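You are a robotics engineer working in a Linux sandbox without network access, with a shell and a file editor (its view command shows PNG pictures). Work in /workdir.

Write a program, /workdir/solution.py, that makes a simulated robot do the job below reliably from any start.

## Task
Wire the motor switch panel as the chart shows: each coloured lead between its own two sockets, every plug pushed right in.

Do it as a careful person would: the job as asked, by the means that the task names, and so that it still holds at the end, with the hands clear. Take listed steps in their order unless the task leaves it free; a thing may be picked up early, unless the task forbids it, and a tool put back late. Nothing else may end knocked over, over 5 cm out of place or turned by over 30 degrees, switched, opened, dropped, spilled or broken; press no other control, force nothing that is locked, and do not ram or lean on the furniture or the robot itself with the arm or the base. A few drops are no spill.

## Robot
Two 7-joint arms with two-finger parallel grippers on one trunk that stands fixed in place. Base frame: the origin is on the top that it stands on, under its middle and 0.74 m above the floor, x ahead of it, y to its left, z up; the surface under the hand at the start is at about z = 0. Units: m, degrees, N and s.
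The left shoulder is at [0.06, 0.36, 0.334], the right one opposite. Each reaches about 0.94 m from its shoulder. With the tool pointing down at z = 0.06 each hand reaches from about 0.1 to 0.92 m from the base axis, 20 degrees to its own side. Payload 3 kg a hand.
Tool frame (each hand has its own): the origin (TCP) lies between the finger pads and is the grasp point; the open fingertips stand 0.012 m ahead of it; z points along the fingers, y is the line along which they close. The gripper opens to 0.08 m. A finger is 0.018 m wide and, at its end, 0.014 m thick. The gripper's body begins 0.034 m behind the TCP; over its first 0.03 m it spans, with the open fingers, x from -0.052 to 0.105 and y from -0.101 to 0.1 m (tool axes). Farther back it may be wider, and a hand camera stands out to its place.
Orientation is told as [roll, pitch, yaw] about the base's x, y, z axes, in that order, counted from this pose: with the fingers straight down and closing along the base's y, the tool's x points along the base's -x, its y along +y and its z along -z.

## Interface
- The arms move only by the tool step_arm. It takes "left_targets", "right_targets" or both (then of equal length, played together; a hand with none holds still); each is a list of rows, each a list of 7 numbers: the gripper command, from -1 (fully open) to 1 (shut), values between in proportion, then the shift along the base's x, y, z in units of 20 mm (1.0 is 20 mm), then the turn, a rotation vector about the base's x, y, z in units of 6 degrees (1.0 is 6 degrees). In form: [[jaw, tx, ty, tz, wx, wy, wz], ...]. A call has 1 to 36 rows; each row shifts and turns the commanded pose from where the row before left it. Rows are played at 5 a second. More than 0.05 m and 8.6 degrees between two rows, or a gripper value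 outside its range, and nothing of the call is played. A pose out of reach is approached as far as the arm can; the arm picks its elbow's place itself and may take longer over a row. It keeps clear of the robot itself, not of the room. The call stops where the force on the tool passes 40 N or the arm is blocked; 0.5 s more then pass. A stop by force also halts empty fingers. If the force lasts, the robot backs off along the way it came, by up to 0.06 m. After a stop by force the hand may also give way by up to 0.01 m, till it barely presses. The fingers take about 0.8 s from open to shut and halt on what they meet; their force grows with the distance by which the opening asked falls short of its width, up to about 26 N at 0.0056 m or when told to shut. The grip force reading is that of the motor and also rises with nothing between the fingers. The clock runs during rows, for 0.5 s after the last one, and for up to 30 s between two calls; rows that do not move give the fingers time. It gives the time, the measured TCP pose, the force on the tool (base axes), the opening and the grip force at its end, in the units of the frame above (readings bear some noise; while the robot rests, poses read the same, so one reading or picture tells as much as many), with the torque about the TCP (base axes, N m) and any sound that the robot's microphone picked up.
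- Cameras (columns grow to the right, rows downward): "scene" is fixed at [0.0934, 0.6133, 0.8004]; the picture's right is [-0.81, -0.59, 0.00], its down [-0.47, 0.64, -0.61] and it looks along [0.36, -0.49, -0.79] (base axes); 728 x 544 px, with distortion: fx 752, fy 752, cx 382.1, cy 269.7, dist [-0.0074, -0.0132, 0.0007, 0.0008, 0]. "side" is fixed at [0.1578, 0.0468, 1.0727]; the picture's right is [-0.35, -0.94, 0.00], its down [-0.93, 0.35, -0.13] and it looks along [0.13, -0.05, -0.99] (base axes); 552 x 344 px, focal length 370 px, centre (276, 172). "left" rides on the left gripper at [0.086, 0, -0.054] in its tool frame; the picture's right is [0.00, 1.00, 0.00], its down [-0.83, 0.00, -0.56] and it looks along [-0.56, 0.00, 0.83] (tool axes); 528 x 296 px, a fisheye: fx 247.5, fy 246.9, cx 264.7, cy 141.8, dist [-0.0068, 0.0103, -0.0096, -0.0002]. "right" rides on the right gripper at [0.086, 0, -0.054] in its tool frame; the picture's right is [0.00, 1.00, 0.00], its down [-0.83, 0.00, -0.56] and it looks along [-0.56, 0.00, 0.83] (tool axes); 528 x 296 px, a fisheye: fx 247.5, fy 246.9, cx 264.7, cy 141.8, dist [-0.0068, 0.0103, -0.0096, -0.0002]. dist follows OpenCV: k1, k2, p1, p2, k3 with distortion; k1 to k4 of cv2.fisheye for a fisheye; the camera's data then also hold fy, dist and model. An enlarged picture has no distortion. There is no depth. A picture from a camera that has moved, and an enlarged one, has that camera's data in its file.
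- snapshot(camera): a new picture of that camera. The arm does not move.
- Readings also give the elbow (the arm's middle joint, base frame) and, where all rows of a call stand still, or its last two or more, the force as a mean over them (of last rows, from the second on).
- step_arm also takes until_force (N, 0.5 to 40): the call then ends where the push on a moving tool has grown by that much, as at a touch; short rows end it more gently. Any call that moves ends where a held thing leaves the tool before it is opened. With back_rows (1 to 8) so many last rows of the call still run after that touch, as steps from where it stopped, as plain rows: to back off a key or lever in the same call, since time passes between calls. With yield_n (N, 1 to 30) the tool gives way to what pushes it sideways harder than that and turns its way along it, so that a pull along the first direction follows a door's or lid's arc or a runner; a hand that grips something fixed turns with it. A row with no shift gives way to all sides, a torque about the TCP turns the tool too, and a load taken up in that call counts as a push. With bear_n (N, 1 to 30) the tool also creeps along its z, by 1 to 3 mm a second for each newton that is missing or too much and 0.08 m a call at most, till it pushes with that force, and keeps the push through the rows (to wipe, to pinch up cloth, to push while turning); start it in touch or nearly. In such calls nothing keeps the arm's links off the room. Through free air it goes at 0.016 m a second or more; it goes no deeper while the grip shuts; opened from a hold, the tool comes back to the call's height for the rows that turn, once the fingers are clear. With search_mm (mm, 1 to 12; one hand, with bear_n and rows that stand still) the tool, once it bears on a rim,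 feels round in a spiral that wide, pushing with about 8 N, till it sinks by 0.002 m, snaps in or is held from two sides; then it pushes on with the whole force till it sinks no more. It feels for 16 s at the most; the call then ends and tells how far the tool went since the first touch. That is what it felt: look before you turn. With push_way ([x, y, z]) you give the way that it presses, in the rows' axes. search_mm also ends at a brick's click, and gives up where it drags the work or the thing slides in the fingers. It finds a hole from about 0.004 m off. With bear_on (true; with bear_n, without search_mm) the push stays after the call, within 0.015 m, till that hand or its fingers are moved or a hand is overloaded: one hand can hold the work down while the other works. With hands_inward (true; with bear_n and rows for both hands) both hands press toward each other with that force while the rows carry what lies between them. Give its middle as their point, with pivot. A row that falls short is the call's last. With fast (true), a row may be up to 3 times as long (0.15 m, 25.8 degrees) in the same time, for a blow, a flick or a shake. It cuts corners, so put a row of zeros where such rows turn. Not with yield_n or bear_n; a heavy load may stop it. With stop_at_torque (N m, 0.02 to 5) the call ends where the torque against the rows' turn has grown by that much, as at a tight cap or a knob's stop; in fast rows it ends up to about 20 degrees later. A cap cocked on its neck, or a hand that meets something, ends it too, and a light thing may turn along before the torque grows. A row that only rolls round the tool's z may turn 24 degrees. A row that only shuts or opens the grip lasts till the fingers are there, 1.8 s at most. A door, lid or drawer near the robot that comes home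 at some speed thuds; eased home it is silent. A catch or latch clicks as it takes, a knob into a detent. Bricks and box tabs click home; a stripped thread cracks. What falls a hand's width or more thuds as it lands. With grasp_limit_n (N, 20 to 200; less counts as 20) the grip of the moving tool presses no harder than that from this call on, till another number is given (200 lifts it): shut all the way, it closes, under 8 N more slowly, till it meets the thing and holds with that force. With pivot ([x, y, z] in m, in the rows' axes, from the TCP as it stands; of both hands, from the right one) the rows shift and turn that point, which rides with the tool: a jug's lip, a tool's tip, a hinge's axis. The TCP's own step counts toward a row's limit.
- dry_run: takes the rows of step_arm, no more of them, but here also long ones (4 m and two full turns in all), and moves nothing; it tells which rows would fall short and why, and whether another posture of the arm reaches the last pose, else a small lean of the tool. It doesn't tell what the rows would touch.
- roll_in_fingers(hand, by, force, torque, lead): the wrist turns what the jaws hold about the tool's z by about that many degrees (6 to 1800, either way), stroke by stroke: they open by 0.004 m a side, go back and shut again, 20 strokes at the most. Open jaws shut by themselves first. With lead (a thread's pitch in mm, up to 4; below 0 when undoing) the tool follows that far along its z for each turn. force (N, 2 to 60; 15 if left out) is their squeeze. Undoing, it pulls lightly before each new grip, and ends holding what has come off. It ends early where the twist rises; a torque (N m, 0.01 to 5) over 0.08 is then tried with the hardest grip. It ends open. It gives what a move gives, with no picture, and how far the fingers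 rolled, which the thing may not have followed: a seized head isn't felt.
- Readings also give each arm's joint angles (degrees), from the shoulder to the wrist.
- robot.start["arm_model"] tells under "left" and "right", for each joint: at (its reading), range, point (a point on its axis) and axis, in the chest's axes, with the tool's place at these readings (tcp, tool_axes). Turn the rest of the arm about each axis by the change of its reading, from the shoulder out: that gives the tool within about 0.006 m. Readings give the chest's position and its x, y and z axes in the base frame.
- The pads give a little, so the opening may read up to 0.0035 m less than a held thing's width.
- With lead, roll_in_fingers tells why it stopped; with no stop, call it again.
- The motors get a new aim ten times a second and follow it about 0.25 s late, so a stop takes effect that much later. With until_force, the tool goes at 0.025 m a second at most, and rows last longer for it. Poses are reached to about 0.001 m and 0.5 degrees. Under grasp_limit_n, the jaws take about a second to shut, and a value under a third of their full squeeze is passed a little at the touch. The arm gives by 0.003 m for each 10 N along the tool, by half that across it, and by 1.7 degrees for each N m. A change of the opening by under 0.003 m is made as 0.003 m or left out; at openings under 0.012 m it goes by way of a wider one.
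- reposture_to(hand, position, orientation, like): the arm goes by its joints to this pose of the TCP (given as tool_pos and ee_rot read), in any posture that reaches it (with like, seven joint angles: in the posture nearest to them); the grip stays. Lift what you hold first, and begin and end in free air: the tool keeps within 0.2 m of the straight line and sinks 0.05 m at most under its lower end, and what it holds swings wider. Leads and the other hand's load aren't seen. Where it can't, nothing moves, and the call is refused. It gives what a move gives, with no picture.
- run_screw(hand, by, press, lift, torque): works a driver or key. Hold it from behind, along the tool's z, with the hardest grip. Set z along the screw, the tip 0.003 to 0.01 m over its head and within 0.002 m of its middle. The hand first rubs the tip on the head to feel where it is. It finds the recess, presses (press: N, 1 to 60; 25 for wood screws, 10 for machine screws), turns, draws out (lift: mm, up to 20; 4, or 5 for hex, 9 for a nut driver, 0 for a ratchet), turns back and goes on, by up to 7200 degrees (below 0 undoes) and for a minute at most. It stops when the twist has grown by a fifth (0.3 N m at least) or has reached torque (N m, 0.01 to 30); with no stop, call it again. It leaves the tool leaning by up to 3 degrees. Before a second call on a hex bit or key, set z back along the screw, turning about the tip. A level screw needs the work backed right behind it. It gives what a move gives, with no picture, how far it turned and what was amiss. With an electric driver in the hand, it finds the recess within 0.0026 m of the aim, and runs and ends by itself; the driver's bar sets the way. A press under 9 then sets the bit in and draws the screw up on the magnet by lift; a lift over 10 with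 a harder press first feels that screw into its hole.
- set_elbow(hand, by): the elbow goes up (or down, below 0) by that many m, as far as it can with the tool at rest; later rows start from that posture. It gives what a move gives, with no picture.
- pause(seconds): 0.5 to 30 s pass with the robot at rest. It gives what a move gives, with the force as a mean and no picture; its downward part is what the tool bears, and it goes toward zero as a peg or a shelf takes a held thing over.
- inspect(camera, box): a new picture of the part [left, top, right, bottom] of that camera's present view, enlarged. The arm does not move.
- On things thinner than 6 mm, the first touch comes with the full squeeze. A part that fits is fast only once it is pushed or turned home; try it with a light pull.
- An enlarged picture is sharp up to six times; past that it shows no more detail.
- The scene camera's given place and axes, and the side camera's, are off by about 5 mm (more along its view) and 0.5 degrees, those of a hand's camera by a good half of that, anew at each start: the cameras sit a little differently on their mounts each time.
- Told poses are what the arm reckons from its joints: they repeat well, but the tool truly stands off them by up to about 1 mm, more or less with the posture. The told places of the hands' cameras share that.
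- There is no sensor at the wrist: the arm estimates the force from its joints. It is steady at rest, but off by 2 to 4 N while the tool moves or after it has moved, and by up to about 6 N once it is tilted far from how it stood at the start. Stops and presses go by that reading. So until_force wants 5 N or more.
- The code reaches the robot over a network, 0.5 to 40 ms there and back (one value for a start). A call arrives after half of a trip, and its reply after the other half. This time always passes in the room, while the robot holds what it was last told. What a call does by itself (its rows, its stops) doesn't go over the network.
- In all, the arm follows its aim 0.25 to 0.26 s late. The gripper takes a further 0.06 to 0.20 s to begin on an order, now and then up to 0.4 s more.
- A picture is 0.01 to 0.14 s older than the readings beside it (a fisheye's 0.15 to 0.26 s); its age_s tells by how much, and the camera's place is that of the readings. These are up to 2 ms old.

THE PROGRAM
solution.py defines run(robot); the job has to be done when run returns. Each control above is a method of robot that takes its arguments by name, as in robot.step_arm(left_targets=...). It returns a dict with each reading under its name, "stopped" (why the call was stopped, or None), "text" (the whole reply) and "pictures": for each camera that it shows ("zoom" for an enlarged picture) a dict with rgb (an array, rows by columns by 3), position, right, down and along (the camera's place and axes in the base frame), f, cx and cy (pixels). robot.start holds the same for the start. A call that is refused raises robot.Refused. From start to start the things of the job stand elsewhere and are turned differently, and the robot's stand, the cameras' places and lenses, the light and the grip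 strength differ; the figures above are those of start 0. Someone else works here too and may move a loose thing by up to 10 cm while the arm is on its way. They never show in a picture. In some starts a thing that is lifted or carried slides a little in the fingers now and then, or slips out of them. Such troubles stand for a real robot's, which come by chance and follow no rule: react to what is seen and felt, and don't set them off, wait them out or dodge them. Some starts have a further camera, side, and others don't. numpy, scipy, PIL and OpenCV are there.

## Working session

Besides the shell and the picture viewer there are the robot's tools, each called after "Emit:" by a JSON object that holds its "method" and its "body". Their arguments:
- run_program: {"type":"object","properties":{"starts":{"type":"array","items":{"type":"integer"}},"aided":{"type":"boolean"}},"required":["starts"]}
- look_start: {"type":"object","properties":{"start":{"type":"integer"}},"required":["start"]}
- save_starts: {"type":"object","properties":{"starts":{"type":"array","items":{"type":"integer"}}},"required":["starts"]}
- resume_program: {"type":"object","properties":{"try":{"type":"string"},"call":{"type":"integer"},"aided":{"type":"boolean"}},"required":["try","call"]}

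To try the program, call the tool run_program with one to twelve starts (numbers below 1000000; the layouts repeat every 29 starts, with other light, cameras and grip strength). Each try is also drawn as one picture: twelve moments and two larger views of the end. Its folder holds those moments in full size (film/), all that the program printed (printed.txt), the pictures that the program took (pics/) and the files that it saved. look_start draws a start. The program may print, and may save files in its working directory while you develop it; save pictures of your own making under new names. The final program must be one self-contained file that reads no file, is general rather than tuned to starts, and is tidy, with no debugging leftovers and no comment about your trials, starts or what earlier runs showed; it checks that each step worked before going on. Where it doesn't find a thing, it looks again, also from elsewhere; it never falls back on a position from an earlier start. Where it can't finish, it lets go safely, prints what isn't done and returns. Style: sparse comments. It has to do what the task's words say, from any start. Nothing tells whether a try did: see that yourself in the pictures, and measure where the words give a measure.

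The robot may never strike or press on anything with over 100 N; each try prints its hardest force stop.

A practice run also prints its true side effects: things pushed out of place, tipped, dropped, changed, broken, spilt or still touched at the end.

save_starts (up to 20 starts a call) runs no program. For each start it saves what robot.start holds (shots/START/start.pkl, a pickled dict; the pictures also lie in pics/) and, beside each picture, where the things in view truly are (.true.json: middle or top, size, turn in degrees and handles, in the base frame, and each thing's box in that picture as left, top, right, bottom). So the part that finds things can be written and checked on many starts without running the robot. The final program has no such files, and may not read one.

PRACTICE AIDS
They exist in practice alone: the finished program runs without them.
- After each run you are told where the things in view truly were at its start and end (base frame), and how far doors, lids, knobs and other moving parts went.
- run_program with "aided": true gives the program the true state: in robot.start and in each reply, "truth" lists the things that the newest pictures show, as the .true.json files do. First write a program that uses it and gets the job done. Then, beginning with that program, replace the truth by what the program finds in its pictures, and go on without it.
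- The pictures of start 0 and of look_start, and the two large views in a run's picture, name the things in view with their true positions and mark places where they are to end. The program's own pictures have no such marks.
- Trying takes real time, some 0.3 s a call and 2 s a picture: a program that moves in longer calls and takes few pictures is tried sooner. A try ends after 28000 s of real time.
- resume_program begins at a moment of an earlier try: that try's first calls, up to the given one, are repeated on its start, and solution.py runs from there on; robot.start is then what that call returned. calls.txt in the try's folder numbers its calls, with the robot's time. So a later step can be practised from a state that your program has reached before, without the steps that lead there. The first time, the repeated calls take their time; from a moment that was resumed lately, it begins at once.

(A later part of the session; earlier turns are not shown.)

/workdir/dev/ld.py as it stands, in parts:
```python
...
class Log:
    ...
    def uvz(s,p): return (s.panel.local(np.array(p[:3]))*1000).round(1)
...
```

```bash
cd /workdir && cat src/i_job.py
```

```text
class Job:
    def __init__(self, robot):
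        self.arms = Arms(robot)
        self.panel, self.planner = None, None
        self.table, self.proud = {}, {}
        self.move, self.carrying = None, None

    def calibrate(self):
        arms, unsure = self.arms, list(HANDS)
        for x, pitch in ((0.37, 0.25), (0.40, 0.55), (0.34, 0.0)):
            arms.play({hand: [np.array([x, side * 0.24, 0.27, 0, pitch])] for hand, side in SIDES.items()}, settle=2)
            for hand in list(unsure):
                view = arms.view(hand)
                self.table[hand] = table_colour(view)
                *error, quality = mount_error(view, *arms.frame(hand))
                if quality > 0.5:
                    arms.mount[hand] = np.array(error)
                    unsure.remove(hand)
            if not unsure:
                return
        print("Going on without calibration of these hand cameras:", ", ".join(unsure))

    def locate_panel(self):
        views = []
        for x, y in ((0.35, 0.0), (0.35, 0.14), (0.35, -0.14), (0.42, 0.0)):
            self.arms.play({hand: [eased(hand, np.array([x, y + side * 0.19, 0.17, 0, -0.14]))]
                            for hand, side in SIDES.items()}, settle=2)
            views += [self.arms.view(hand) for hand in HANDS]
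            self.panel = find_panel(views)
            if self.panel:
                return
        raise Trouble("the panel's sockets were not found")

    def locate_chart(self):
        self.arms.opening = dict.fromkeys(HANDS, OPENING)
        for hand, u, v, z in (("right", -0.02, -0.06, 0.27), ("left", -0.02, 0.08, 0.27), ("right", 0.0, -0.2, 0.3),
                              ("left", 0.0, 0.2, 0.3), ("right", -0.08, 0.0, 0.32)):
            self.arms.play({hand: [self.panel.pose(u, v, z, -0.55)], other(hand): [aside(other(hand))]}, settle=2)
            wiring = read_chart(self.arms.view(hand), self.panel)
            if wiring:
                self.planner = Planner(self.panel, wiring)
                return
        raise Trouble("the chart could not be read")

    def look(self, hands, solids):
        hidden = solids + [solid for hand in hands for solid in self.arms.fingers(hand)]
        return Survey(self.panel, [self.arms.view(hand) for hand in hands], hidden)

    def unwind(self, hand):
        """Gets an arm that is stuck at the end of its joints up into free air and into an easy posture."""
        arms = self.arms
        for pitch in (0.3, 0.0, -0.3):
            u, v, z = self.panel.local(arms.aim[hand][:3])
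            rises = (arms.aim[hand] + [0, 0, 0.1, *turn] for turn in product((0, 0.4, -0.4), (0, -0.3, 0.3)))
            retreat = np.r_[self.panel.place([min(u, -0.07), v, 0.3]), arms.aim[hand][3], pitch]
            if z < 0.26:
                arms.play({hand: [next((pose for pose in rises if arms.can_reach({hand: [pose]})), retreat)]})
        if arms.aim[hand][2] > 0.17 and arms.is_twisted(hand):
            arms.reposture(hand, np.array([0.36, SIDES[hand] * 0.3, 0.35, 0.0, 0.0]))

    def rise_to(self, poses):
        """Takes both hands straight up out of the leads, then to these poses."""
        arms, paths = self.arms, {}
        for hand, pose in poses.items():
            heights = [z for z in (0.09, 0.15) if z > arms.aim[hand][2] + 0.01]
            paths[hand] = [eased(hand, arms.shifted(hand, (z - arms.aim[hand][2]) * UP)) for z in heights] + [pose]
        try:
            arms.move(paths, settle=2)
        except Trouble:
            for hand in HANDS:
                self.unwind(hand)
            arms.move({hand: [pose] for hand, pose in poses.items()}, settle=2)

    def survey(self, attempt):
        """Looks down on the whole table with both hands; later attempts stand elsewhere."""
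        du, spread, z = ((0, 0.25, 0.30), (0.07, 0.36, 0.30), (-0.02, 0.17, 0.34))[attempt % 3]
        u = max(-0.07, 0.35 - self.panel.origin[0]) + du
        self.rise_to({hand: self.panel.pose(u, side * spread, z, 0.42) for hand, side in SIDES.items()})
        survey = self.look(HANDS, board_solids(self.panel) + housing_solids(self.panel, self.planner.filled))
        for hand in filter(self.arms.is_twisted, HANDS):
            self.arms.reposture(hand, self.arms.aim[hand])
        return survey

    def audit(self):
        """Sees from close above which plugs are in their sockets, and which of them stand proud."""
        arms, panel, planner = self.arms, self.panel, self.planner
        self.rise_to({hand: panel.pose(0.03, side * 0.17, 0.2, 0.42) for hand, side in SIDES.items()})
        survey, self.proud = self.look(HANDS, []), {}
        for hand, view, maps in zip(HANDS, survey.views, survey.maps):
            depths = {}
            for colour, socket in ((c, s) for c in COLOURS for s in planner.wiring[c] if SIDES[hand] * SOCKETS[s] > 0):
                plug, score = find_seated_plug(view, maps[colour], panel, SOCKETS[socket])
                planner.filled.pop(socket, None)
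                if score > 0.4:
                    planner.filled[socket] = colour
                    corner = np.clip(view.project(plug[:3]) - [48, 30], 0, np.array(view.rgb.shape[1::-1]) - [96, 72])
                    zoom = arms.view(hand, np.r_[corner, corner + [96, 72]].astype(int).tolist())
                    depths[socket] = panel.local(fit_seated_plug(zoom, plug)[:3])[0] + TIP
                NOTE('seat', socket=socket, score=score, rough=plug, depth=depths.get(socket))
            self.proud.update(shortfalls(depths))
        arms.sounds.clear()

    def first_in_reach(self, options):
        """The cheapest of these moves that the arms can do, or None."""
        graspable, refusals = {}, 0
        for cost, move in sorted((option for option in options if option[0] < np.inf), key=first):
            to_grasp, to_goal = self.planner.route(move)
            idle, key = {other(move.hand): [aside(other(move.hand))]}, (move.hand, *to_grasp[-2])
            if graspable.get(key) is False:
                continue
            if self.arms.can_reach({move.hand: to_grasp + to_goal, **idle}):
                NOTE('plan', colour=move.colour, park=move.socket is None, hand=move.hand, plug=move.hold.pose, grasp=move.grasp, goal=move.goal, socket=move.socket, kind=move.hold.kind, side=move.hold.side, cost=cost, run_in=move.hold.run_in)
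                return move
            if key not in graspable:
                graspable[key] = self.arms.can_reach({move.hand: to_grasp + to_goal[:4], **idle})
            refusals += 1
            if refusals > 100:
                break
        return None

    def choose(self, survey, attempt):
        """The next move. Other leads get their turn once attempts keep failing."""
        for colour, park in self.planner.agenda(survey)[:1 + attempt // 2]:
            move = self.first_in_reach(self.planner.moves(survey, colour, park))
            if move:
                return move
        raise Trouble("no lead is in sight and in reach")

    def approach(self, move):
        self.move = move
        self.arms.move({move.hand: approach_path(move), other(move.hand): [aside(other(move.hand))]}, settle=2)

    def look_closer(self, move):
        """The move again, planned from right above what is to be gripped."""
        near, known = self.look([move.hand], housing_solids(self.panel, self.planner.filled)), move.hold.pose
        poses = near.plugs(move.colour) if move.hold.kind == "plug" else near.cable_spots(move.colour)
        poses = [p for p in poses if np.linalg.norm(p[:2] - known[:2]) < 0.02 and abs(wrap(p[3] - known[3])) < 0.6]
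        if not poses:
            raise Trouble(f"the {move.colour} lead is no longer where it was")
        pose, planner = min(poses, key=lambda p: np.linalg.norm(p[:2] - known[:2])), self.planner
        holds = planner.plug_holds(near, move.colour, pose) if move.hold.kind == "plug" else [(0, Hold("cable", pose))]
        ways = [(base + cost, way) for base, hold in holds
                for cost, way in planner.ways(move.colour, hold._replace(side=move.hold.side), move.goals, [move.hand])]
        better = self.first_in_reach(way for way in ways if abs(way[1].grasp[3] - move.grasp[3]) < 2)
        if not better:
            raise Trouble(f"there is no room for the hand at the {move.colour} lead")
        return better

    def pick(self, move):
        """Takes hold of the lead; returns the plug's middle and direction in tool axes."""
        arms, hand, grasp = self.arms, move.hand, move.grasp
        arms.opening[hand] = opening_for(wrap(grasp[3] - move.hold.pose[3]))
        down = landing(move.hold, grasp)
        arms.move({hand: [eased(hand, down + [0, 0, z, 0, 0]) for z in (0.07, 0.048)]}, step=0.025)
        down += np.r_[arms.lag(hand), 0, 0]
        arms.play({hand: [down + [0, 0, 0.015, 0, 0], down]}, step=0.005, until_force=10)
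        if move.hold.run_in and arms.frame(hand)[0][2] < grasp[2] + 0.0012:
            slide = move.hold.run_in * unit(move.hold.pose[3]) + 0.001 * UP
            arms.play({hand: [arms.shifted(hand, 0.001 * UP), arms.shifted(hand, slide)]}, step=0.005, until_force=10)
        miss = arms.frame(hand)[0] - grasp[:3]
        if miss[2] > 0.0012 + 0.001 * bool(move.hold.run_in) or np.linalg.norm(miss[:2]) > 0.005:
            raise Trouble(f"the fingers met something beside the {move.colour} lead")
        arms.grip(hand, 0.0)
        self.check_grip(move)
        position, axes = arms.frame(hand)
        return [1, 0, 1] * (np.array([move.hold.pose[:3] - position, unit(grasp[3])]) @ axes)

    def check_grip(self, move):
        low, high = (0.0015, 0.008) if move.hold.kind == "cable" else (0.009, 0.013)
        if not low < self.arms.width(move.hand) < high:
            raise Trouble(f"the {move.colour} lead is not between the pads")

    def push(self, hand, distance, **options):
        """Aims the hand that far toward the panel from where it is; the arm's give turns the excess into force."""
        shift = (distance - self.arms.lag(hand) @ self.panel.inward) * self.panel.inward
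        self.arms.play({hand: [self.arms.shifted(hand, shift)]}, step=0.004, **options)

    def line_up(self, move, held):
        """Measures plug and ring in one picture and brings the pin before the hole; returns its tip in tool axes."""
        arms, panel, hand = self.arms, self.panel, move.hand
        view, (position, axes) = arms.view(hand, HELD_BOX), arms.frame(hand)
        direction = axes @ held[1]
        expected = np.r_[position + axes @ held[0], np.arctan2(direction[1], direction[0]), np.arcsin(direction[2])]
        arms.play({hand: [arms.shifted(hand, 0.014 * UP)]}, step=0.01, settle=1)
        plug, quality = fit_held_plug(view, arms.view(hand, HELD_BOX), expected)
        ring, clarity = fit_ring(view, goldness(view, self.table[hand]), panel, SOCKETS[move.socket])
        NOTE('fit', hand=hand, colour=move.colour, socket=move.socket, plug=plug, quality=quality, ring=ring, clarity=clarity, held=held, frame=(position, axes))
        tip = (plug[:3] + TIP * plug_axis(plug) - position) @ axes
        if -tip[0] < 0.022:
            raise Trouble(f"the {move.colour} plug is held too near its pin")

        def pose(depth, pitch):
            return np.r_[ring + depth * panel.inward - attitude(panel.yaw, pitch) @ tip, panel.yaw, pitch]

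        level = move.goal[4] + plug[4]
        pitches = [p for p in level + np.linspace(-0.06, 0.06, 9) if self.planner.hand_is_clear(pose(TIP - FRONT, p))]
        if quality < 0.2 or clarity < 0.08 or not pitches:
            raise Trouble(f"the {move.colour} plug cannot be lined up with its socket")
        arms.move({hand: [pose(-0.004, min(pitches, key=lambda p: abs(p - level)))]}, step=0.01, settle=1)
        position, axes = arms.frame(hand)
        error = ring - position - axes @ tip
        error -= (error @ panel.inward) * panel.inward
        if np.linalg.norm(error) > 0.0004:
            arms.move({hand: [arms.shifted(hand, error)]})
        return tip

    def push_home(self, move, tip):
        """Pushes the pin in, feeling for the hole if need be; returns whether the plug snapped home."""
        arms, hand = self.arms, move.hand

        def depth():
            position, axes = arms.frame(hand)
            return self.panel.local(position + axes @ tip)[0]

        arms.sounds.discard("snap")
        self.push(hand, 0.011 - depth(), settle=1, until_force=13)
        NOTE('enter', depth=depth())
        if depth() < 0.005:
            arms.play({hand: []}, settle=5, bear_n=14, search_mm=5, push_way=self.panel.inward.tolist())
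            NOTE('search', depth=depth())
        for force in (21, 25, 34):
            if not 0.005 < depth() < 0.024 or "snap" in arms.sounds:
                break
            if force == 25 and depth() > 0.0105:
                # A plug that is askew in the grip jams; let go, it lines up with its socket.
                self.push(hand, -0.0005)
                arms.grip(hand, OPENING)
                arms.grip(hand, 0.0)
                self.check_grip(move)
            self.push(hand, max(TIP - FRONT - depth(), 0) + force / STIFFNESS, settle=1, until_force=33)
            NOTE('push', depth=depth(), snapped="snap" in arms.sounds)
        home = "snap" in arms.sounds
        if home and -arms.force(hand) @ self.panel.inward < 14:
            # The snap comes just short of the bottom.
            self.push(hand, 18 / STIFFNESS, settle=1, until_force=25)
            NOTE('firm', depth=depth(), force=arms.force(hand))
        self.push(hand, -0.0005 if home else -0.008 - depth())
        return home

    def insert(self, move, held):
        for _ in range(2):
            self.check_grip(move)
            if self.push_home(move, self.line_up(move, held)):
                self.planner.filled[move.socket] = move.colour
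                return
            self.arms.move({move.hand: [move.goal]}, step=0.01, settle=2)
        raise Trouble(f"the {move.colour} plug did not go home")

    def let_go(self, hand):
        self.carrying = None
        self.arms.grip(hand, max(self.arms.opening[hand], OPENING))
        self.arms.play({hand: [self.arms.shifted(hand, 0.035 * UP)]}, step=0.018)

    def touch_down(self, hand, pose):
        if self.arms.play({hand: [pose]}, step=0.005, until_force=6):
            self.arms.play({hand: [self.arms.shifted(hand, 0.003 * UP)]})

    def hoist(self, move, lift, transfer):
        """Carries a hanging lead, with gentle changes of speed and a rest so that it does not swing."""
        arms, hand = self.arms, move.hand
        if move.hold.kind == "plug":
            self.planner.hung_by[move.colour] = move.hold.side
        arms.move({hand: lift}, step=0.04, smooth=5)
        self.check_grip(move)
        if arms.is_twisted(hand):
            arms.reposture(hand, lift[-1])
            arms.play({hand: []}, settle=20)
        arms.move({hand: transfer}, step=0.04, settle=10, smooth=5)
        self.check_grip(move)

    def carry_out(self, move):
        arms, planner, hand = self.arms, self.planner, move.hand
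        self.approach(move)
        if move.hold.kind != "seated":
            move = self.move = self.look_closer(move)
        held = self.pick(move)
        self.carrying = hand
        planner.tries[move.colour, move.hold.kind] += 1
        planner.tries[move.colour, "park"] += move.socket is None
        if move.hold.kind == "seated":
            planner.tries[move.hold.source, "seated"] += 1
            del planner.filled[move.hold.source]
            self.push(hand, -0.035)
            self.check_grip(move)
            arms.sounds.clear()
        lift, transfer, last = planner.carry_legs(move, arms.aim[hand])
        if lift:
            self.hoist(move, lift, transfer)
        arms.move({hand: last}, step=0.025, settle=0 if move.socket is None else 2)
        if move.socket is None:
            self.check_grip(move)
            self.touch_down(hand, move.goal)
        else:
            self.insert(move, held)
        self.let_go(hand)

    def press_again(self, socket):
        """Pushes a plug that stands proud the rest of the way. One that is barely in droops, and is taken out."""
        planner, gap = self.planner, self.proud[socket]
        planner.tries[socket, "press"] += 1
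        hold, droops = planner.seated_hold(socket, TIP - FRONT - gap), gap > 0.006
        hold.pose[2] -= 0.008 * droops
        move = self.first_in_reach(planner.ways(planner.filled[socket], hold, [Goal(0, -TIP, SOCKETS[socket], socket)]))
        if not move:
            raise Trouble(f"the {planner.filled[socket]} plug that stands proud is out of reach")
        self.approach(move)
        self.pick(move)
        if droops:
            del planner.filled[socket], self.proud[socket]
            self.push(move.hand, -0.02)
            self.set_down(move.hand)
        else:
            self.push(move.hand, gap + 22 / STIFFNESS, settle=2, until_force=28)
            self.push(move.hand, -0.0005)
        self.let_go(move.hand)

    def set_down(self, hand):
        """Lowers what is carried onto the table in front of the panel; returns whether there was a way."""
        arms = self.arms
        u, v, z = self.panel.local(arms.aim[hand][:3])
        # Farther back, a plug from before a socket would come to lie across the long lead.
        us = (-0.06, -0.11) if z < 0.1 and u > -0.07 else (min(u, -0.11), -0.075)
        for spot in product(us, (v, v - 0.06, v + 0.06, 0.0)):
            path = [eased(hand, self.panel.pose(*at, arms.aim[hand][4]))
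                    for at in ((spot[0], v, z), (*spot, max(z, 0.085)), (*spot, 0.05))]
            if arms.can_reach({hand: path}):
                arms.play({hand: path}, step=0.025)
                self.touch_down(hand, arms.shifted(hand, -0.032 * UP))
                return True
        return False

    def recover(self):
        """Sets down whatever is carried and opens the hands."""
        arms, hand = self.arms, self.carrying
        if hand and arms.width(hand) > 0.0015 and not self.set_down(hand) and arms.aim[hand][2] > 0.1:
            self.unwind(hand)
            self.set_down(hand)
        for hand in HANDS:
            if arms.opening[hand] == 0:
                self.let_go(hand)

    def is_wired(self):
        return len(self.planner.filled) == len(SOCKETS)

    def advance(self, failures):
        """Does the next step; returns whether there is nothing left to do."""
        if self.is_wired() or failures % 3 == 2 or "pop" in self.arms.sounds:
            self.audit()
            for socket in self.proud:
                if self.planner.tries[socket, "press"] < 3:
                    self.press_again(socket)
                    return False
            if self.is_wired():
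                return True
        self.carry_out(self.choose(self.survey(failures), failures))
        return False

    def work(self):
        self.calibrate()
        self.locate_panel()
        self.locate_chart()
        failures = 0
        for _ in range(90):
            self.move = None
            try:
                if self.advance(failures):
                    return
                failures = 0
            except (Trouble, self.arms.robot.Refused) as trouble:
                print("Trying again:", trouble)
                NOTE('trouble', text=str(trouble))
                self.planner.misses += [self.move] if self.move else []
                self.recover()
                failures += 1
                if failures > 11:
                    break
        raise Trouble("too many attempts failed")

    def withdraw(self):
        for hand in HANDS:
            self.arms.play({hand: [self.arms.shifted(hand, max(0.3 - self.arms.aim[hand][2], 0) * UP)]})

    def left_undone(self):
        if self.planner is None:
            return ["no lead is wired"]
        return ([f"the {colour} lead is not wired" for colour in COLOURS if self.planner.free_sockets(colour)]
                + [f"a {self.planner.filled.get(socket)} plug may not be right in" for socket in self.proud])


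def run(robot):
    job = Job(robot)
    try:
        job.work()
    except (Trouble, robot.Refused) as trouble:
        print("Giving up:", trouble)
    job.withdraw()
    undone = job.left_undone()
    print("Not done: " + "; ".join(undone) if undone else "All six leads are wired and every plug is right in.")
```

```bash
cd /workdir && ls dev && ls runs/053_start240/pics | grep -v json | tr '\n' ' ' | cut -c1-4000; echo; sed -n 1,400p runs/053_start240/calls.txt | awk '{printf "%s:%s:%s ", $1,$2,substr($4,1,4)}' | cut -c1-6000
```

```text
after.py
base.py
base2.py
build.sh
calls.py
dry.py
e1.py
e2.py
e3.py
e4.py
e5.py
e6.py
e7.py
ends.py
enter.py
final.sh
fitset.py
geo.py
h_droop.py
h_pull.py
h_refuse.py
h_refuse1.py
h_resume.py
h_stuck.py
h_stuck2.py
lay.py
ld.py
maps.py
masks.py
mkfitset.py
mkresume.py
mont.py
opt.py
pairs.py
probe.py
pv.py
q.sh
q6.py
raw.py
shim.py
stops.py
story.py
sv.py
t_audit.py
t_cost.py
t_cover.py
t_crowd.py
t_dbg.py
t_depth.py
t_endfit.py
t_endforce.py
t_enter.py
t_fit.py
t_fit2.py
t_fiterr.py
t_lineup.py
t_lineup2.py
t_margin.py
t_moved.py
t_near.py
t_pairfit.py
t_pick.py
t_plan.py
t_reach.py
t_regrip.py
t_scores.py
t_skew.py
t_span.py
t_survey.py
t_wide.py
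tr.py
x1.py
x2.py
x3.py
x4.py
x5.py
x6.py
x7.py
xs.py
zooms.py
000_left.png 000_right.png 000_scene.png 000_side.png 002_left.png 003_right.png 005_left.png 006_right.png 009_right.png 012_left.png 013_right.png 017_right.png 034_left.png 035_right.png 039_left.png 055_left.png 056_right.png 060_left.png 067_zoom.png 069_zoom.png 080_left.png 081_right.png 085_right.png 092_zoom.png 094_zoom.png 105_left.png 106_right.png 110_right.png 120_zoom.png 122_zoom.png 132_left.png 133_right.png 137_left.png 144_zoom.png 146_zoom.png 157_left.png 158_right.png 162_right.png 171_zoom.png 173_zoom.png 183_left.png 184_right.png 187_right.png 194_zoom.png 196_zoom.png 207_left.png 208_right.png 211_left.png 221_zoom.png 223_zoom.png 232_left.png 233_right.png 237_right.png 243_zoom.png 245_zoom.png 254_left.png 255_right.png 258_left.png 264_left.png 265_right.png 268_left.png 278_left.png 279_right.png 280_zoom.png 281_zoom.png 282_zoom.png 283_zoom.png 284_zoom.png 285_zoom.png 286_zoom.png 287_zoom.png 299_left.png 300_right.png 303_right.png 306_left.png 307_right.png 310_right.png 313_left.png 314_right.png 315_zoom.png 316_zoom.png 317_zoom.png 318_zoom.png 319_zoom.png 320_zoom.png 321_zoom.png 322_zoom.png 324_left.png 325_right.png 333_left.png 336_left.png 337_right.png 344_right.png 346_left.png 347_right.png 351_right.png 353_left.png 354_right.png 355_zoom.png 356_zoom.png 357_zoom.png 358_zoom.png 359_zoom.png 360_zoom.png 361_zoom.png 362_zoom.png 373_left.png 374_right.png 410_right.png 412_left.png 413_right.png 417_right.png 419_left.png 420_right.png 421_zoom.png 422_zoom.png 423_zoom.png 424_zoom.png 425_zoom.png 426_zoom.png 427_zoom.png 428_zoom.png 441_left.png 442_right.png 443_zoom.png 444_zoom.png 445_zoom.png 446_zoom.png 447_zoom.png 448_zoom.png 449_zoom.png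 451_left.png 452_right.png 456_right.png 462_zoom.png 464_zoom.png 474_left.png 475_right.png 510_right.png 512_left.png 513_right.png 518_left.png 520_left.png 521_right.png 522_zoom.png 523_zoom.png 524_zoom.png 525_zoom.png 526_zoom.png 527_zoom.png 528_zoom.png 529_zoom.png 531_left.png 532_right.png 536_left.png 538_left.png 539_right.png 577_right.png 579_left.png 580_right.png 589_left.png 591_left.png 592_right.png 593_zoom.png 594_zoom.png 595_zoom.png 596_zoom.png 597_zoom.png 598_zoom.png 599_zoom.png 600_zoom.png 603_left.png 604_right.png 610_left.png 612_left.png 613_right.png 644_right.png 647_left.png 648_right.png 655_right.png 657_left.png 658_right.png 659_zoom.png 660_zoom.png 661_zoom.png 662_zoom.png 663_zoom.png 664_zoom.png 665_zoom.png 666_zoom.png 668_left.png 669_right.png 673_left.png 675_left.png 676_right.png 711_right.png 714_left.png 715_right.png 726_right.png 729_left.png 730_right.png 731_zoom.png 732_zoom.png 733_zoom.png 734_zoom.png 735_zoom.png 736_zoom.png 737_zoom.png 738_zoom.png 740_left.png 741_right.png 744_right.png 

1:2.4:step 2:2.4:snap 3:2.9:snap 4:5.0:step 5:5.0:snap 6:5.0:snap 7:8.7:step 8:8.7:snap 9:12.1:step 10:12.1:snap 11:12.2:snap 12:15.3:dry_ 13:18.9:step 14:18.9:snap 15:19.6:dry_ 16:20.5:step 17:23.2:step 18:24.2:step 19:27.5:step 20:35.3:step 21:36.2:step 22:40.3:step 23:41.9:step 24:42.8:step 25:43.8:step 26:46.9:step 27:46.9:snap 28:47.0:snap 29:50.0:dry_ 30:52.5:step 31:52.5:snap 32:53.2:dry_ 33:54.1:step 34:56.9:step 35:58.0:step 36:61.3:step 37:67.7:step 38:71.8:step 39:73.3:step 40:74.3:step 41:75.2:step 42:78.8:step 43:78.8:snap 44:78.8:snap 45:81.1:dry_ 46:84.3:step 47:84.3:snap 48:84.8:dry_ 49:85.7:step 50:88.5:step 51:89.4:step 52:92.3:step 53:92.4:insp 54:93.5:step 55:93.6:insp 56:95.0:step 57:95.8:step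 58:97.3:step 59:98.8:step 60:100.0:step 61:100.9:step 62:101.9:step 63:105.0:step 64:105.0:snap 65:105.1:snap 66:107.1:dry_ 67:110.2:step 68:110.3:snap 69:110.8:dry_ 70:111.7:step 71:114.5:step 72:115.4:step 73:118.7:step 74:118.8:insp 75:119.9:step 76:120.0:insp 77:121.4:step 78:122.2:step 79:123.7:step 80:125.2:step 81:126.5:step 82:127.8:step 83:128.8:step 84:132.5:step 85:132.5:snap 86:132.6:snap 87:136.1:dry_ 88:139.2:step 89:139.2:snap 90:139.9:dry_ 91:140.9:step 92:143.6:step 93:144.5:step 94:147.9:step 95:154.8:step 96:159.3:step 97:159.4:insp 98:160.5:step 99:160.6:insp 100:162.1:step 101:162.8:step 102:164.4:step 103:165.9:step 104:167.0:step 105:168.4:step 106:169.3:step 107:172.3:step 108:172.3:snap 109:172.4:snap 110:174.9:dry_ 111:177.5:step 112:177.5:snap 113:178.1:dry_ 114:179.4:step 115:182.2:step 116:183.3:step 117:186.1:step 118:186.1:insp 119:187.2:step 120:187.3:insp 121:189.2:step 122:189.9:step 123:191.5:step 124:193.0:step 125:194.1:step 126:195.3:step 127:196.4:step 128:197.3:step 129:200.3:step 130:200.3:snap 131:200.3:snap 132:203.5:dry_ 133:207.6:step 134:207.7:snap 135:208.2:dry_ 136:209.6:step 137:212.1:step 138:213.0:step 139:216.4:step 140:221.5:step 141:226.1:step 142:226.1:insp 143:227.2:step 144:227.3:insp 145:228.8:step 146:229.5:step 147:231.1:step 148:232.6:step 149:233.7:step 150:234.7:step 151:235.6:step 152:238.6:step 153:238.6:snap 154:238.6:snap 155:240.9:dry_ 156:244.0:step 157:244.1:snap 158:244.7:dry_ 159:245.7:step 160:248.4:step 161:249.3:step 162:252.1:step 163:252.1:insp 164:253.3:step 165:253.3:insp 166:254.8:step 167:255.6:step 168:257.0:step 169:260.1:step 170:261.7:step 171:262.8:step 172:263.7:step 173:264.7:step 174:267.8:step 175:267.9:snap 176:267.9:snap 177:270.9:dry_ 178:274.4:step 179:274.5:snap 180:275.4:dry_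 181:276.3:step 182:279.0:step 183:280.0:step 184:283.3:step 185:289.2:step 186:293.8:step 187:293.8:insp 188:295.0:step 189:295.0:insp 190:296.5:step 191:297.3:step 192:298.8:step 193:300.3:step 194:301.5:step 195:302.8:step 196:303.8:step 197:306.3:step 198:306.4:snap 199:306.4:snap 200:308.1:dry_ 201:312.2:step 202:312.3:snap 203:312.9:dry_ 204:314.2:step 205:316.8:step 206:317.7:step 207:321.7:step 208:321.7:insp 209:322.9:step 210:322.9:insp 211:324.4:step 212:326.0:step 213:327.5:step 214:328.9:step 215:329.8:step 216:330.7:step 217:334.1:step 218:334.1:snap 219:334.2:snap 220:337.1:dry_ 221:341.0:step 222:341.1:snap 223:341.8:dry_ 224:343.0:step 225:345.5:step 226:350.3:step 227:350.3:snap 228:350.3:snap 229:353.0:dry_ 230:357.3:step 231:357.4:snap 232:358.1:dry_ 233:359.3:step 234:361.8:step 235:363.9:step 236:369.5:step 237:370.7:step 238:371.8:step 239:375.5:step 240:375.6:snap 241:375.6:snap 242:375.9:insp 243:375.9:insp 244:376.0:insp 245:376.0:insp 246:376.1:insp 247:376.2:insp 248:376.2:insp 249:376.3:insp 250:376.4:dry_ 251:379.9:step 252:380.8:step 253:383.6:step 254:384.7:step 255:386.4:step 256:387.1:step 257:388.1:step 258:389.0:step 259:392.4:step 260:392.4:snap 261:392.4:snap 262:402.4:dry_ 263:406.6:step 264:406.6:snap 265:410.9:step 266:410.9:snap 267:410.9:snap 268:425.9:dry_ 269:430.0:step 270:430.1:snap 271:434.3:step 272:434.3:snap 273:434.4:snap 274:434.6:insp 275:434.6:insp 276:434.7:insp 277:434.8:insp 278:434.8:insp 279:434.9:insp 280:434.9:insp 281:435.0:insp 282:436.9:step 283:437.0:snap 284:437.0:snap 285:444.4:dry_ 286:444.4:dry_ 287:444.5:dry_ 288:444.5:dry_ 289:444.6:dry_ 290:450.9:step 291:452.1:step 292:452.1:snap 293:459.0:step 294:459.1:snap 295:459.1:snap 296:468.9:dry_ 297:468.9:dry_ 298:469.0:dry_ 299:469.0:dry_ 300:469.1:dry_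 301:473.0:step 302:473.0:snap 303:477.1:step 304:477.1:snap 305:477.1:snap 306:492.0:dry_ 307:496.1:step 308:496.2:snap 309:500.4:step 310:500.4:snap 311:500.5:snap 312:500.7:insp 313:500.8:insp 314:500.8:insp 315:500.9:insp 316:500.9:insp 317:501.0:insp 318:501.1:insp 319:501.1:insp 320:501.2:dry_ 321:504.7:step 322:505.7:step 323:508.4:step 324:509.7:step 325:511.3:step 326:512.1:step 327:513.4:step 328:514.4:step 329:517.7:step 330:517.8:snap 331:517.8:snap 332:528.0:dry_ 333:528.0:dry_ 334:528.0:dry_ 335:528.1:dry_ 336:528.1:dry_ 337:528.2:dry_ 338:528.2:dry_ 339:528.2:dry_ 340:528.3:dry_ 341:528.3:dry_ 342:528.4:dry_ 343:528.4:dry_ 344:528.5:dry_ 345:528.5:dry_ 346:528.5:dry_ 347:528.6:dry_ 348:528.6:dry_ 349:528.6:dry_ 350:528.7:dry_ 351:528.7:dry_ 352:528.8:dry_ 353:528.8:dry_ 354:528.8:dry_ 355:528.9:dry_ 356:528.9:dry_ 357:529.0:dry_ 358:529.0:dry_ 359:529.0:dry_ 360:529.1:dry_ 361:529.1:dry_ 362:529.2:dry_ 363:529.2:dry_ 364:529.2:dry_ 365:532.8:step 366:532.8:snap 367:537.1:step 368:537.1:snap 369:537.1:snap 370:552.4:dry_ 371:556.6:step 372:556.6:snap 373:560.8:step 374:560.9:snap 375:560.9:snap 376:561.1:insp 377:561.2:insp 378:561.2:insp 379:561.3:insp 380:561.4:insp 381:561.4:insp 382:561.5:insp 383:561.5:insp 384:561.6:dry_ 385:565.2:step 386:566.3:step 387:569.0:step 388:570.2:step 389:571.9:step 390:572.0:dry_ 391:573.5:step 392:575.4:step 393:576.4:step 394:577.3:step 395:581.0:step 396:581.0:snap 397:581.1:snap 398:581.3:insp 399:581.4:insp 400:581.4:insp 
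```

```bash
cd /workdir && cat dev/mont.py | head -30; python3 - <<'E'
import cv2, numpy as np
d='runs/053_start240/pics/'
names=['208_right','211_left','233_right','254_left','255_right','258_left','264_left','265_right','268_left','278_left','299_left','300_right']
ims=[]
for n in names:
    im=cv2.imread(d+n+'.png'); cv2.putText(im,n,(5,20),0,0.6,(0,255,255),2); ims.append(im)
rows=[np.hstack(ims[i:i+3]) for i in range(0,12,3)]
cv2.imwrite('tmp/a.png',np.vstack(rows))
E
```

```text
import sys,cv2,numpy as np
def mont(files,cols,out,scale=1.0,labels=None):
    ims=[cv2.imread(f) if isinstance(f,str) else f for f in files]
    h=max(i.shape[0] for i in ims if i is not None); w=max(i.shape[1] for i in ims if i is not None)
    rows=(len(ims)+cols-1)//cols
    M=np.zeros((rows*h,cols*w,3),np.uint8)
    for k,i in enumerate(ims):
        if i is None: continue
        i=i.copy()
        if labels: cv2.putText(i,str(labels[k]),(5,20),0,0.7,(0,255,255),2)
        M[k//cols*h:k//cols*h+i.shape[0],k%cols*w:k%cols*w+i.shape[1]]=i
    if scale!=1: M=cv2.resize(M,None,fx=scale,fy=scale,interpolation=cv2.INTER_AREA if scale<1 else cv2.INTER_CUBIC)
    cv2.imwrite(out,M)
if __name__=='__main__':
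    mont(sys.argv[4:],int(sys.argv[2]),sys.argv[1],float(sys.argv[3]),labels=[f.split('/')[-1][:12] if 'shots' not in f else f.split('/')[1] for f in sys.argv[4:]])
```

View /workdir/tmp/a.png

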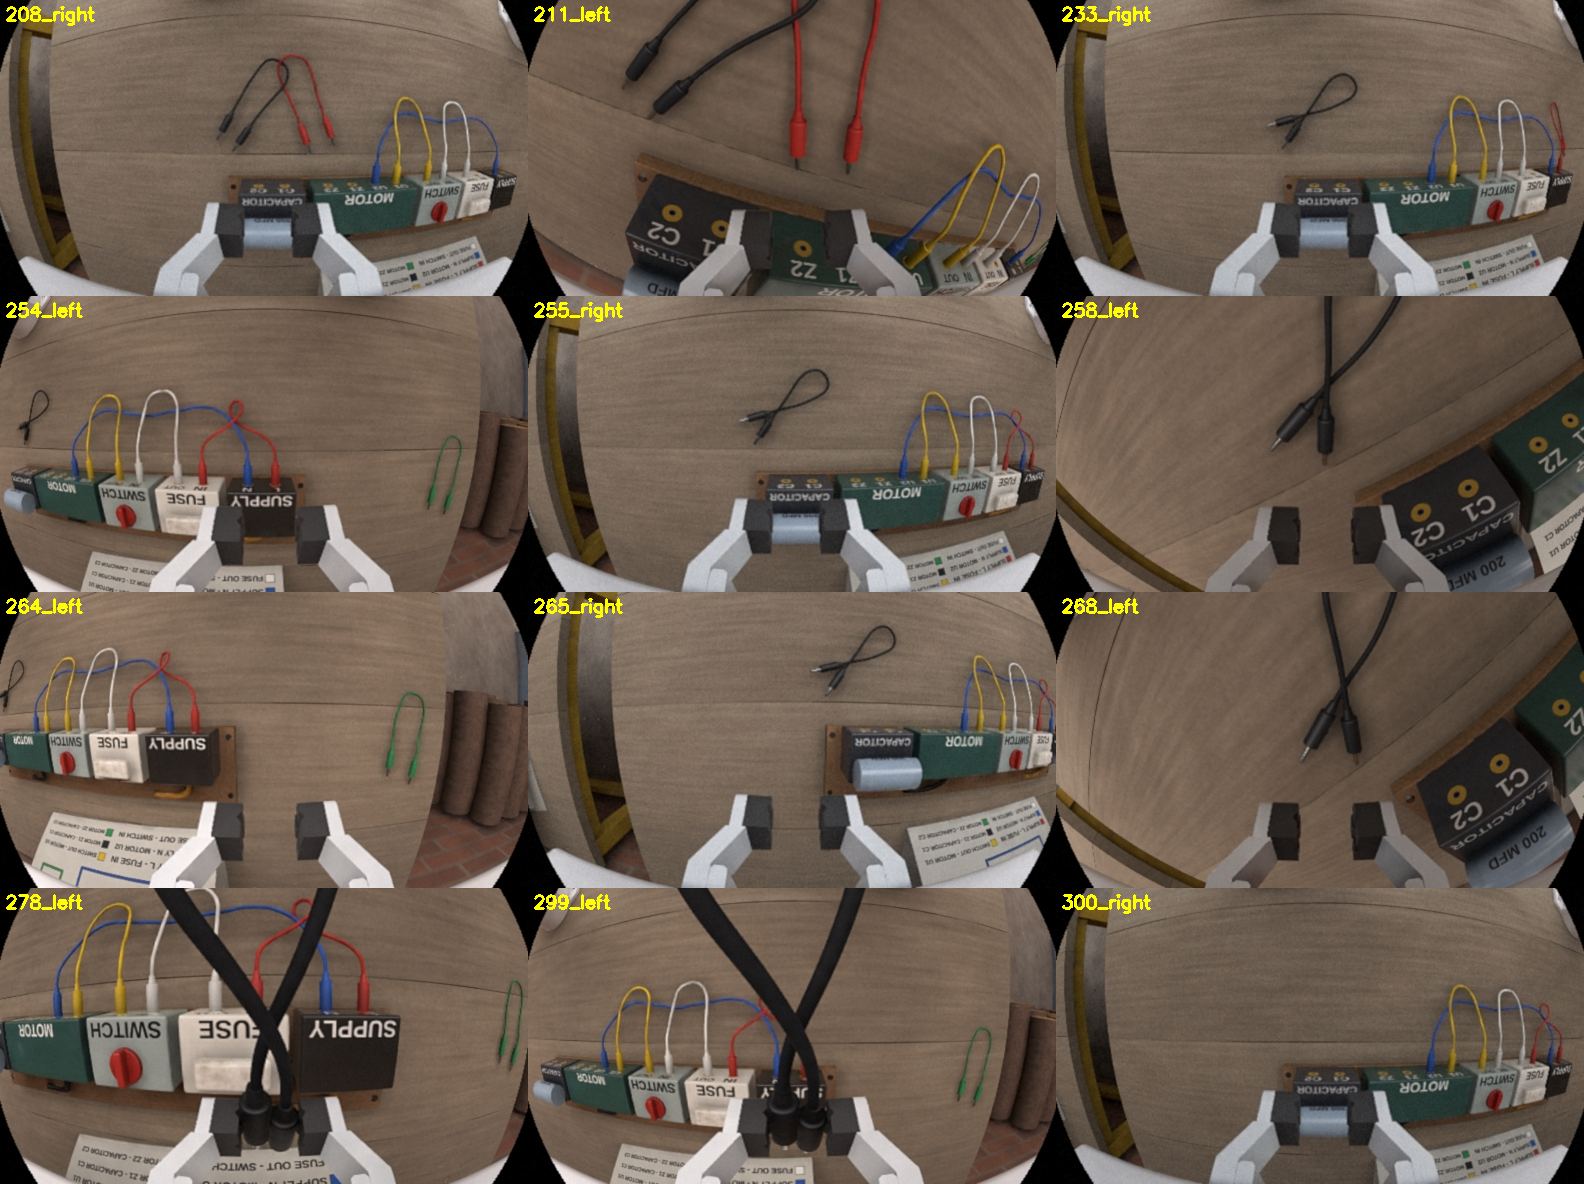

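```bash
cd /workdir && cat dev/calls.py dev/shim.py dev/build.sh dev/h_resume.py dev/mkresume.py; cat runs/048_start145/printed.txt | head -30; ls runs/048_start145/pics | grep -v json | grep left | tr '\n' ' '
```

```text
# usage: calls.py run a b : calls with numbers a..b
exec(open('/workdir/dev/ld.py').read())
G=Log(sys.argv[1]); a,b=int(sys.argv[2]),int(sys.argv[3]); full=len(sys.argv)>4
for name,k,d in G.L:
    if name in('note','job') or not a<=d['n']<=b: continue
    if name=='step_arm':
        for h in HANDS:
            if h+'_targets' in k:
                r=np.array(k[h+'_targets']); o={x:y for x,y in k.items() if 'targets' not in x}
                print('#',d['n'],h,len(r),'rows',(r[:,1:4].sum(0)*20).round(1),o,'->',G.uvz(d[h+'_tool_pos']),d[h+'_ee_rot'],'F',d[h+'_force'],'w',d[h+'_gripper_width'],d.get('heard'),'|',str(d['stopped'])[:160])
                if full: print('      q',d[h+'_joint angles'],'T',d[h+'_ft_torque'])
        if 'reach' in d['text']: print('     TEXT',[l for l in d['text'].split('\n') if 'reach' in l])
    else: print('#',d['n'],name,d['text'][:200].replace('\n',' ') if name in('dry_run',) else '')


# ---- dev shim
import pickle as _pk, time as _tm, traceback as _tb
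_LOG=[]
def NOTE(_t,**k): _LOG.append(("note",_t,k))
class _Proxy:
    def __init__(s,r): s._r=r; s.start=r.start; s.Refused=r.Refused; s.n=0; s.t=0
    def __getattr__(s,name):
        f=getattr(s._r,name)
        def g(**k):
            r=f(**k); s.n+=1; d=dict(r); d['n']=s.n
            if 'pictures' in d:
                d['pictures']={c:{**{a:b for a,b in p.items() if a!='rgb'},'jpg':cv2.imencode('.jpg',p['rgb'],[cv2.IMWRITE_JPEG_QUALITY,97])[1]} for c,p in d['pictures'].items()}
            _LOG.append((name,k,d)); return r
        return g
_run=run
_init=Job.__init__
def _keep(s,r): _init(s,r); globals()['_JOB']=s
Job.__init__=_keep
def run(robot):
    try: _run(_Proxy(robot))
    except Exception: print(_tb.format_exc()[-1500:])
    j=_JOB; _LOG.append(('job',0,dict(mount=j.arms.mount,panel=j.panel and (*j.panel.origin[:2],j.panel.yaw),table=j.table,filled=j.planner and j.planner.filled,wiring=j.planner and j.planner.wiring)))
    _pk.dump(_LOG,open('log.pkl','wb'))
#!/bin/bash
cd /workdir; cat src/*.py dev/shim.py $@ > solution.py; python3 -c "import ast;ast.parse(open('solution.py').read())" && wc -l solution.py


def _cal(s):
    s.arms.mount={h:np.array(v) for h,v in {'left': [[0.0014444444444444435, -0.00044444444444444447, -0.0023333333333333353], [0.0016900796476113803, -4.02623488736904e-06, -0.0024787477471825206]], 'right': [[-0.004833333333333333, -0.0028888888888888883, 0.0024999999999999983], [-0.0028188887094624322, 1.3051700653105453e-06, 0.0041297013500005446]]}.items()}
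    s.table={h:np.float32(v) for h,v in {'left': [114.087890625, 109.41748046875, 93.759765625], 'right': [114.041015625, 107.66943359375, 93.125]}.items()}
    s.panel=Panel(*[0.42900836931363845, -0.14126269988290557, -0.008414809176041581]); s.planner=Planner(s.panel,{'red': [0, 2], 'blue': [1, 7], 'white': [3, 4], 'yellow': [5, 6], 'black': [8, 10], 'green': [9, 11]})
    s.arms.opening=dict.fromkeys(HANDS,OPENING); s.audit(); print('filled',sorted(s.planner.filled))
Job.calibrate=_cal; Job.locate_panel=Job.locate_chart=lambda s:None
exec(open('/workdir/dev/ld.py').read())
j=Log(sys.argv[1]).job
open('/workdir/dev/h_resume.py','w').write(f'''

def _cal(s):
    s.arms.mount={{h:np.array(v) for h,v in { {h:v.tolist() for h,v in j['mount'].items()} }.items()}}
    s.table={{h:np.float32(v) for h,v in { {h:v.tolist() for h,v in j['table'].items()} }.items()}}
    s.panel=Panel(*{[float(v) for v in j['panel']]}); s.planner=Planner(s.panel,{j['wiring']})
    s.arms.opening=dict.fromkeys(HANDS,OPENING); s.audit(); print('filled',sorted(s.planner.filled))
Job.calibrate=_cal; Job.locate_panel=Job.locate_chart=lambda s:None
''')
Trying again: (forced) blue
Trying again: (forced) yellow
Trying again: the yellow lead is not between the pads
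Trying again: (forced) white
Trying again: the white plug is held too near its pin
Trying again: a motion was stopped: stopped in row 3 (left hand): the force on the tool passed its limit at 60 N (the readings are from after the stop); the commanded pose is now the measured one
Trying again: a motion was stopped: stopped in row 2 (left hand): the force on the tool passed its limit at 49 N (the readings are from after the stop); the commanded pose is now the measured one
Trying again: the white lead is not between the pads
Trying again: the white lead is no longer where it was
Trying again: the white lead is no longer where it was
Trying again: the white lead is no longer where it was
Trying again: the white lead is no longer where it was
Trying again: the fingers met something beside the white lead
Trying again: the white lead is no longer where it was
Trying again: the white lead is no longer where it was
Giving up: too many attempts failed
Not done: the red lead is not wired; the white lead is not wired; the black lead is not wired; the green lead is not wired
000_left.png 002_left.png 005_left.png 011_left.png 034_left.png 039_left.png 055_left.png 060_left.png 080_left.png 100_left.png 124_left.png 153_left.png 158_left.png 171_left.png 207_left.png 213_left.png 218_left.png 230_left.png 234_left.png 253_left.png 278_left.png 295_left.png 300_left.png 329_left.png 346_left.png 356_left.png 363_left.png 368_left.png 370_left.png 376_left.png 382_left.png 390_left.png 396_left.png 400_left.png 405_left.png 412_left.png 419_left.png 
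```

```bash
cd /workdir && d=runs/048_start145/pics && python3 dev/mont.py tmp/a.png 3 0.9 $d/329_left.png $d/346_left.png $d/356_left.png $d/363_left.png $d/368_left.png $d/419_left.png && python3 - <<'E'
exec(open('/workdir/dev/ld.py').read())
G=Log('048_start145')
last=None
for name,k,d in G.L:
    if name=='note':
        if k in('trouble',): print('   TROUBLE',d['text'][:70])
        continue
    if name=='step_arm' and 'left_targets' in k and 255<=d['n']<=320:
        r=np.array(k['left_targets'])
        print(d['n'],'ask %.4f'%((1-r[-1,0])*0.04),'w',d['left_gripper_width'],'gf',d['left_gripper_force'],G.uvz(d['left_tool_pos']))
E
```

```text
Traceback (most recent call last):
  File "<stdin>", line 2, in <module>
  File "<string>", line 19, in __init__
FileNotFoundError: [Errno 2] No such file or directory: '/workdir/runs/048_start145/log.pkl'
```

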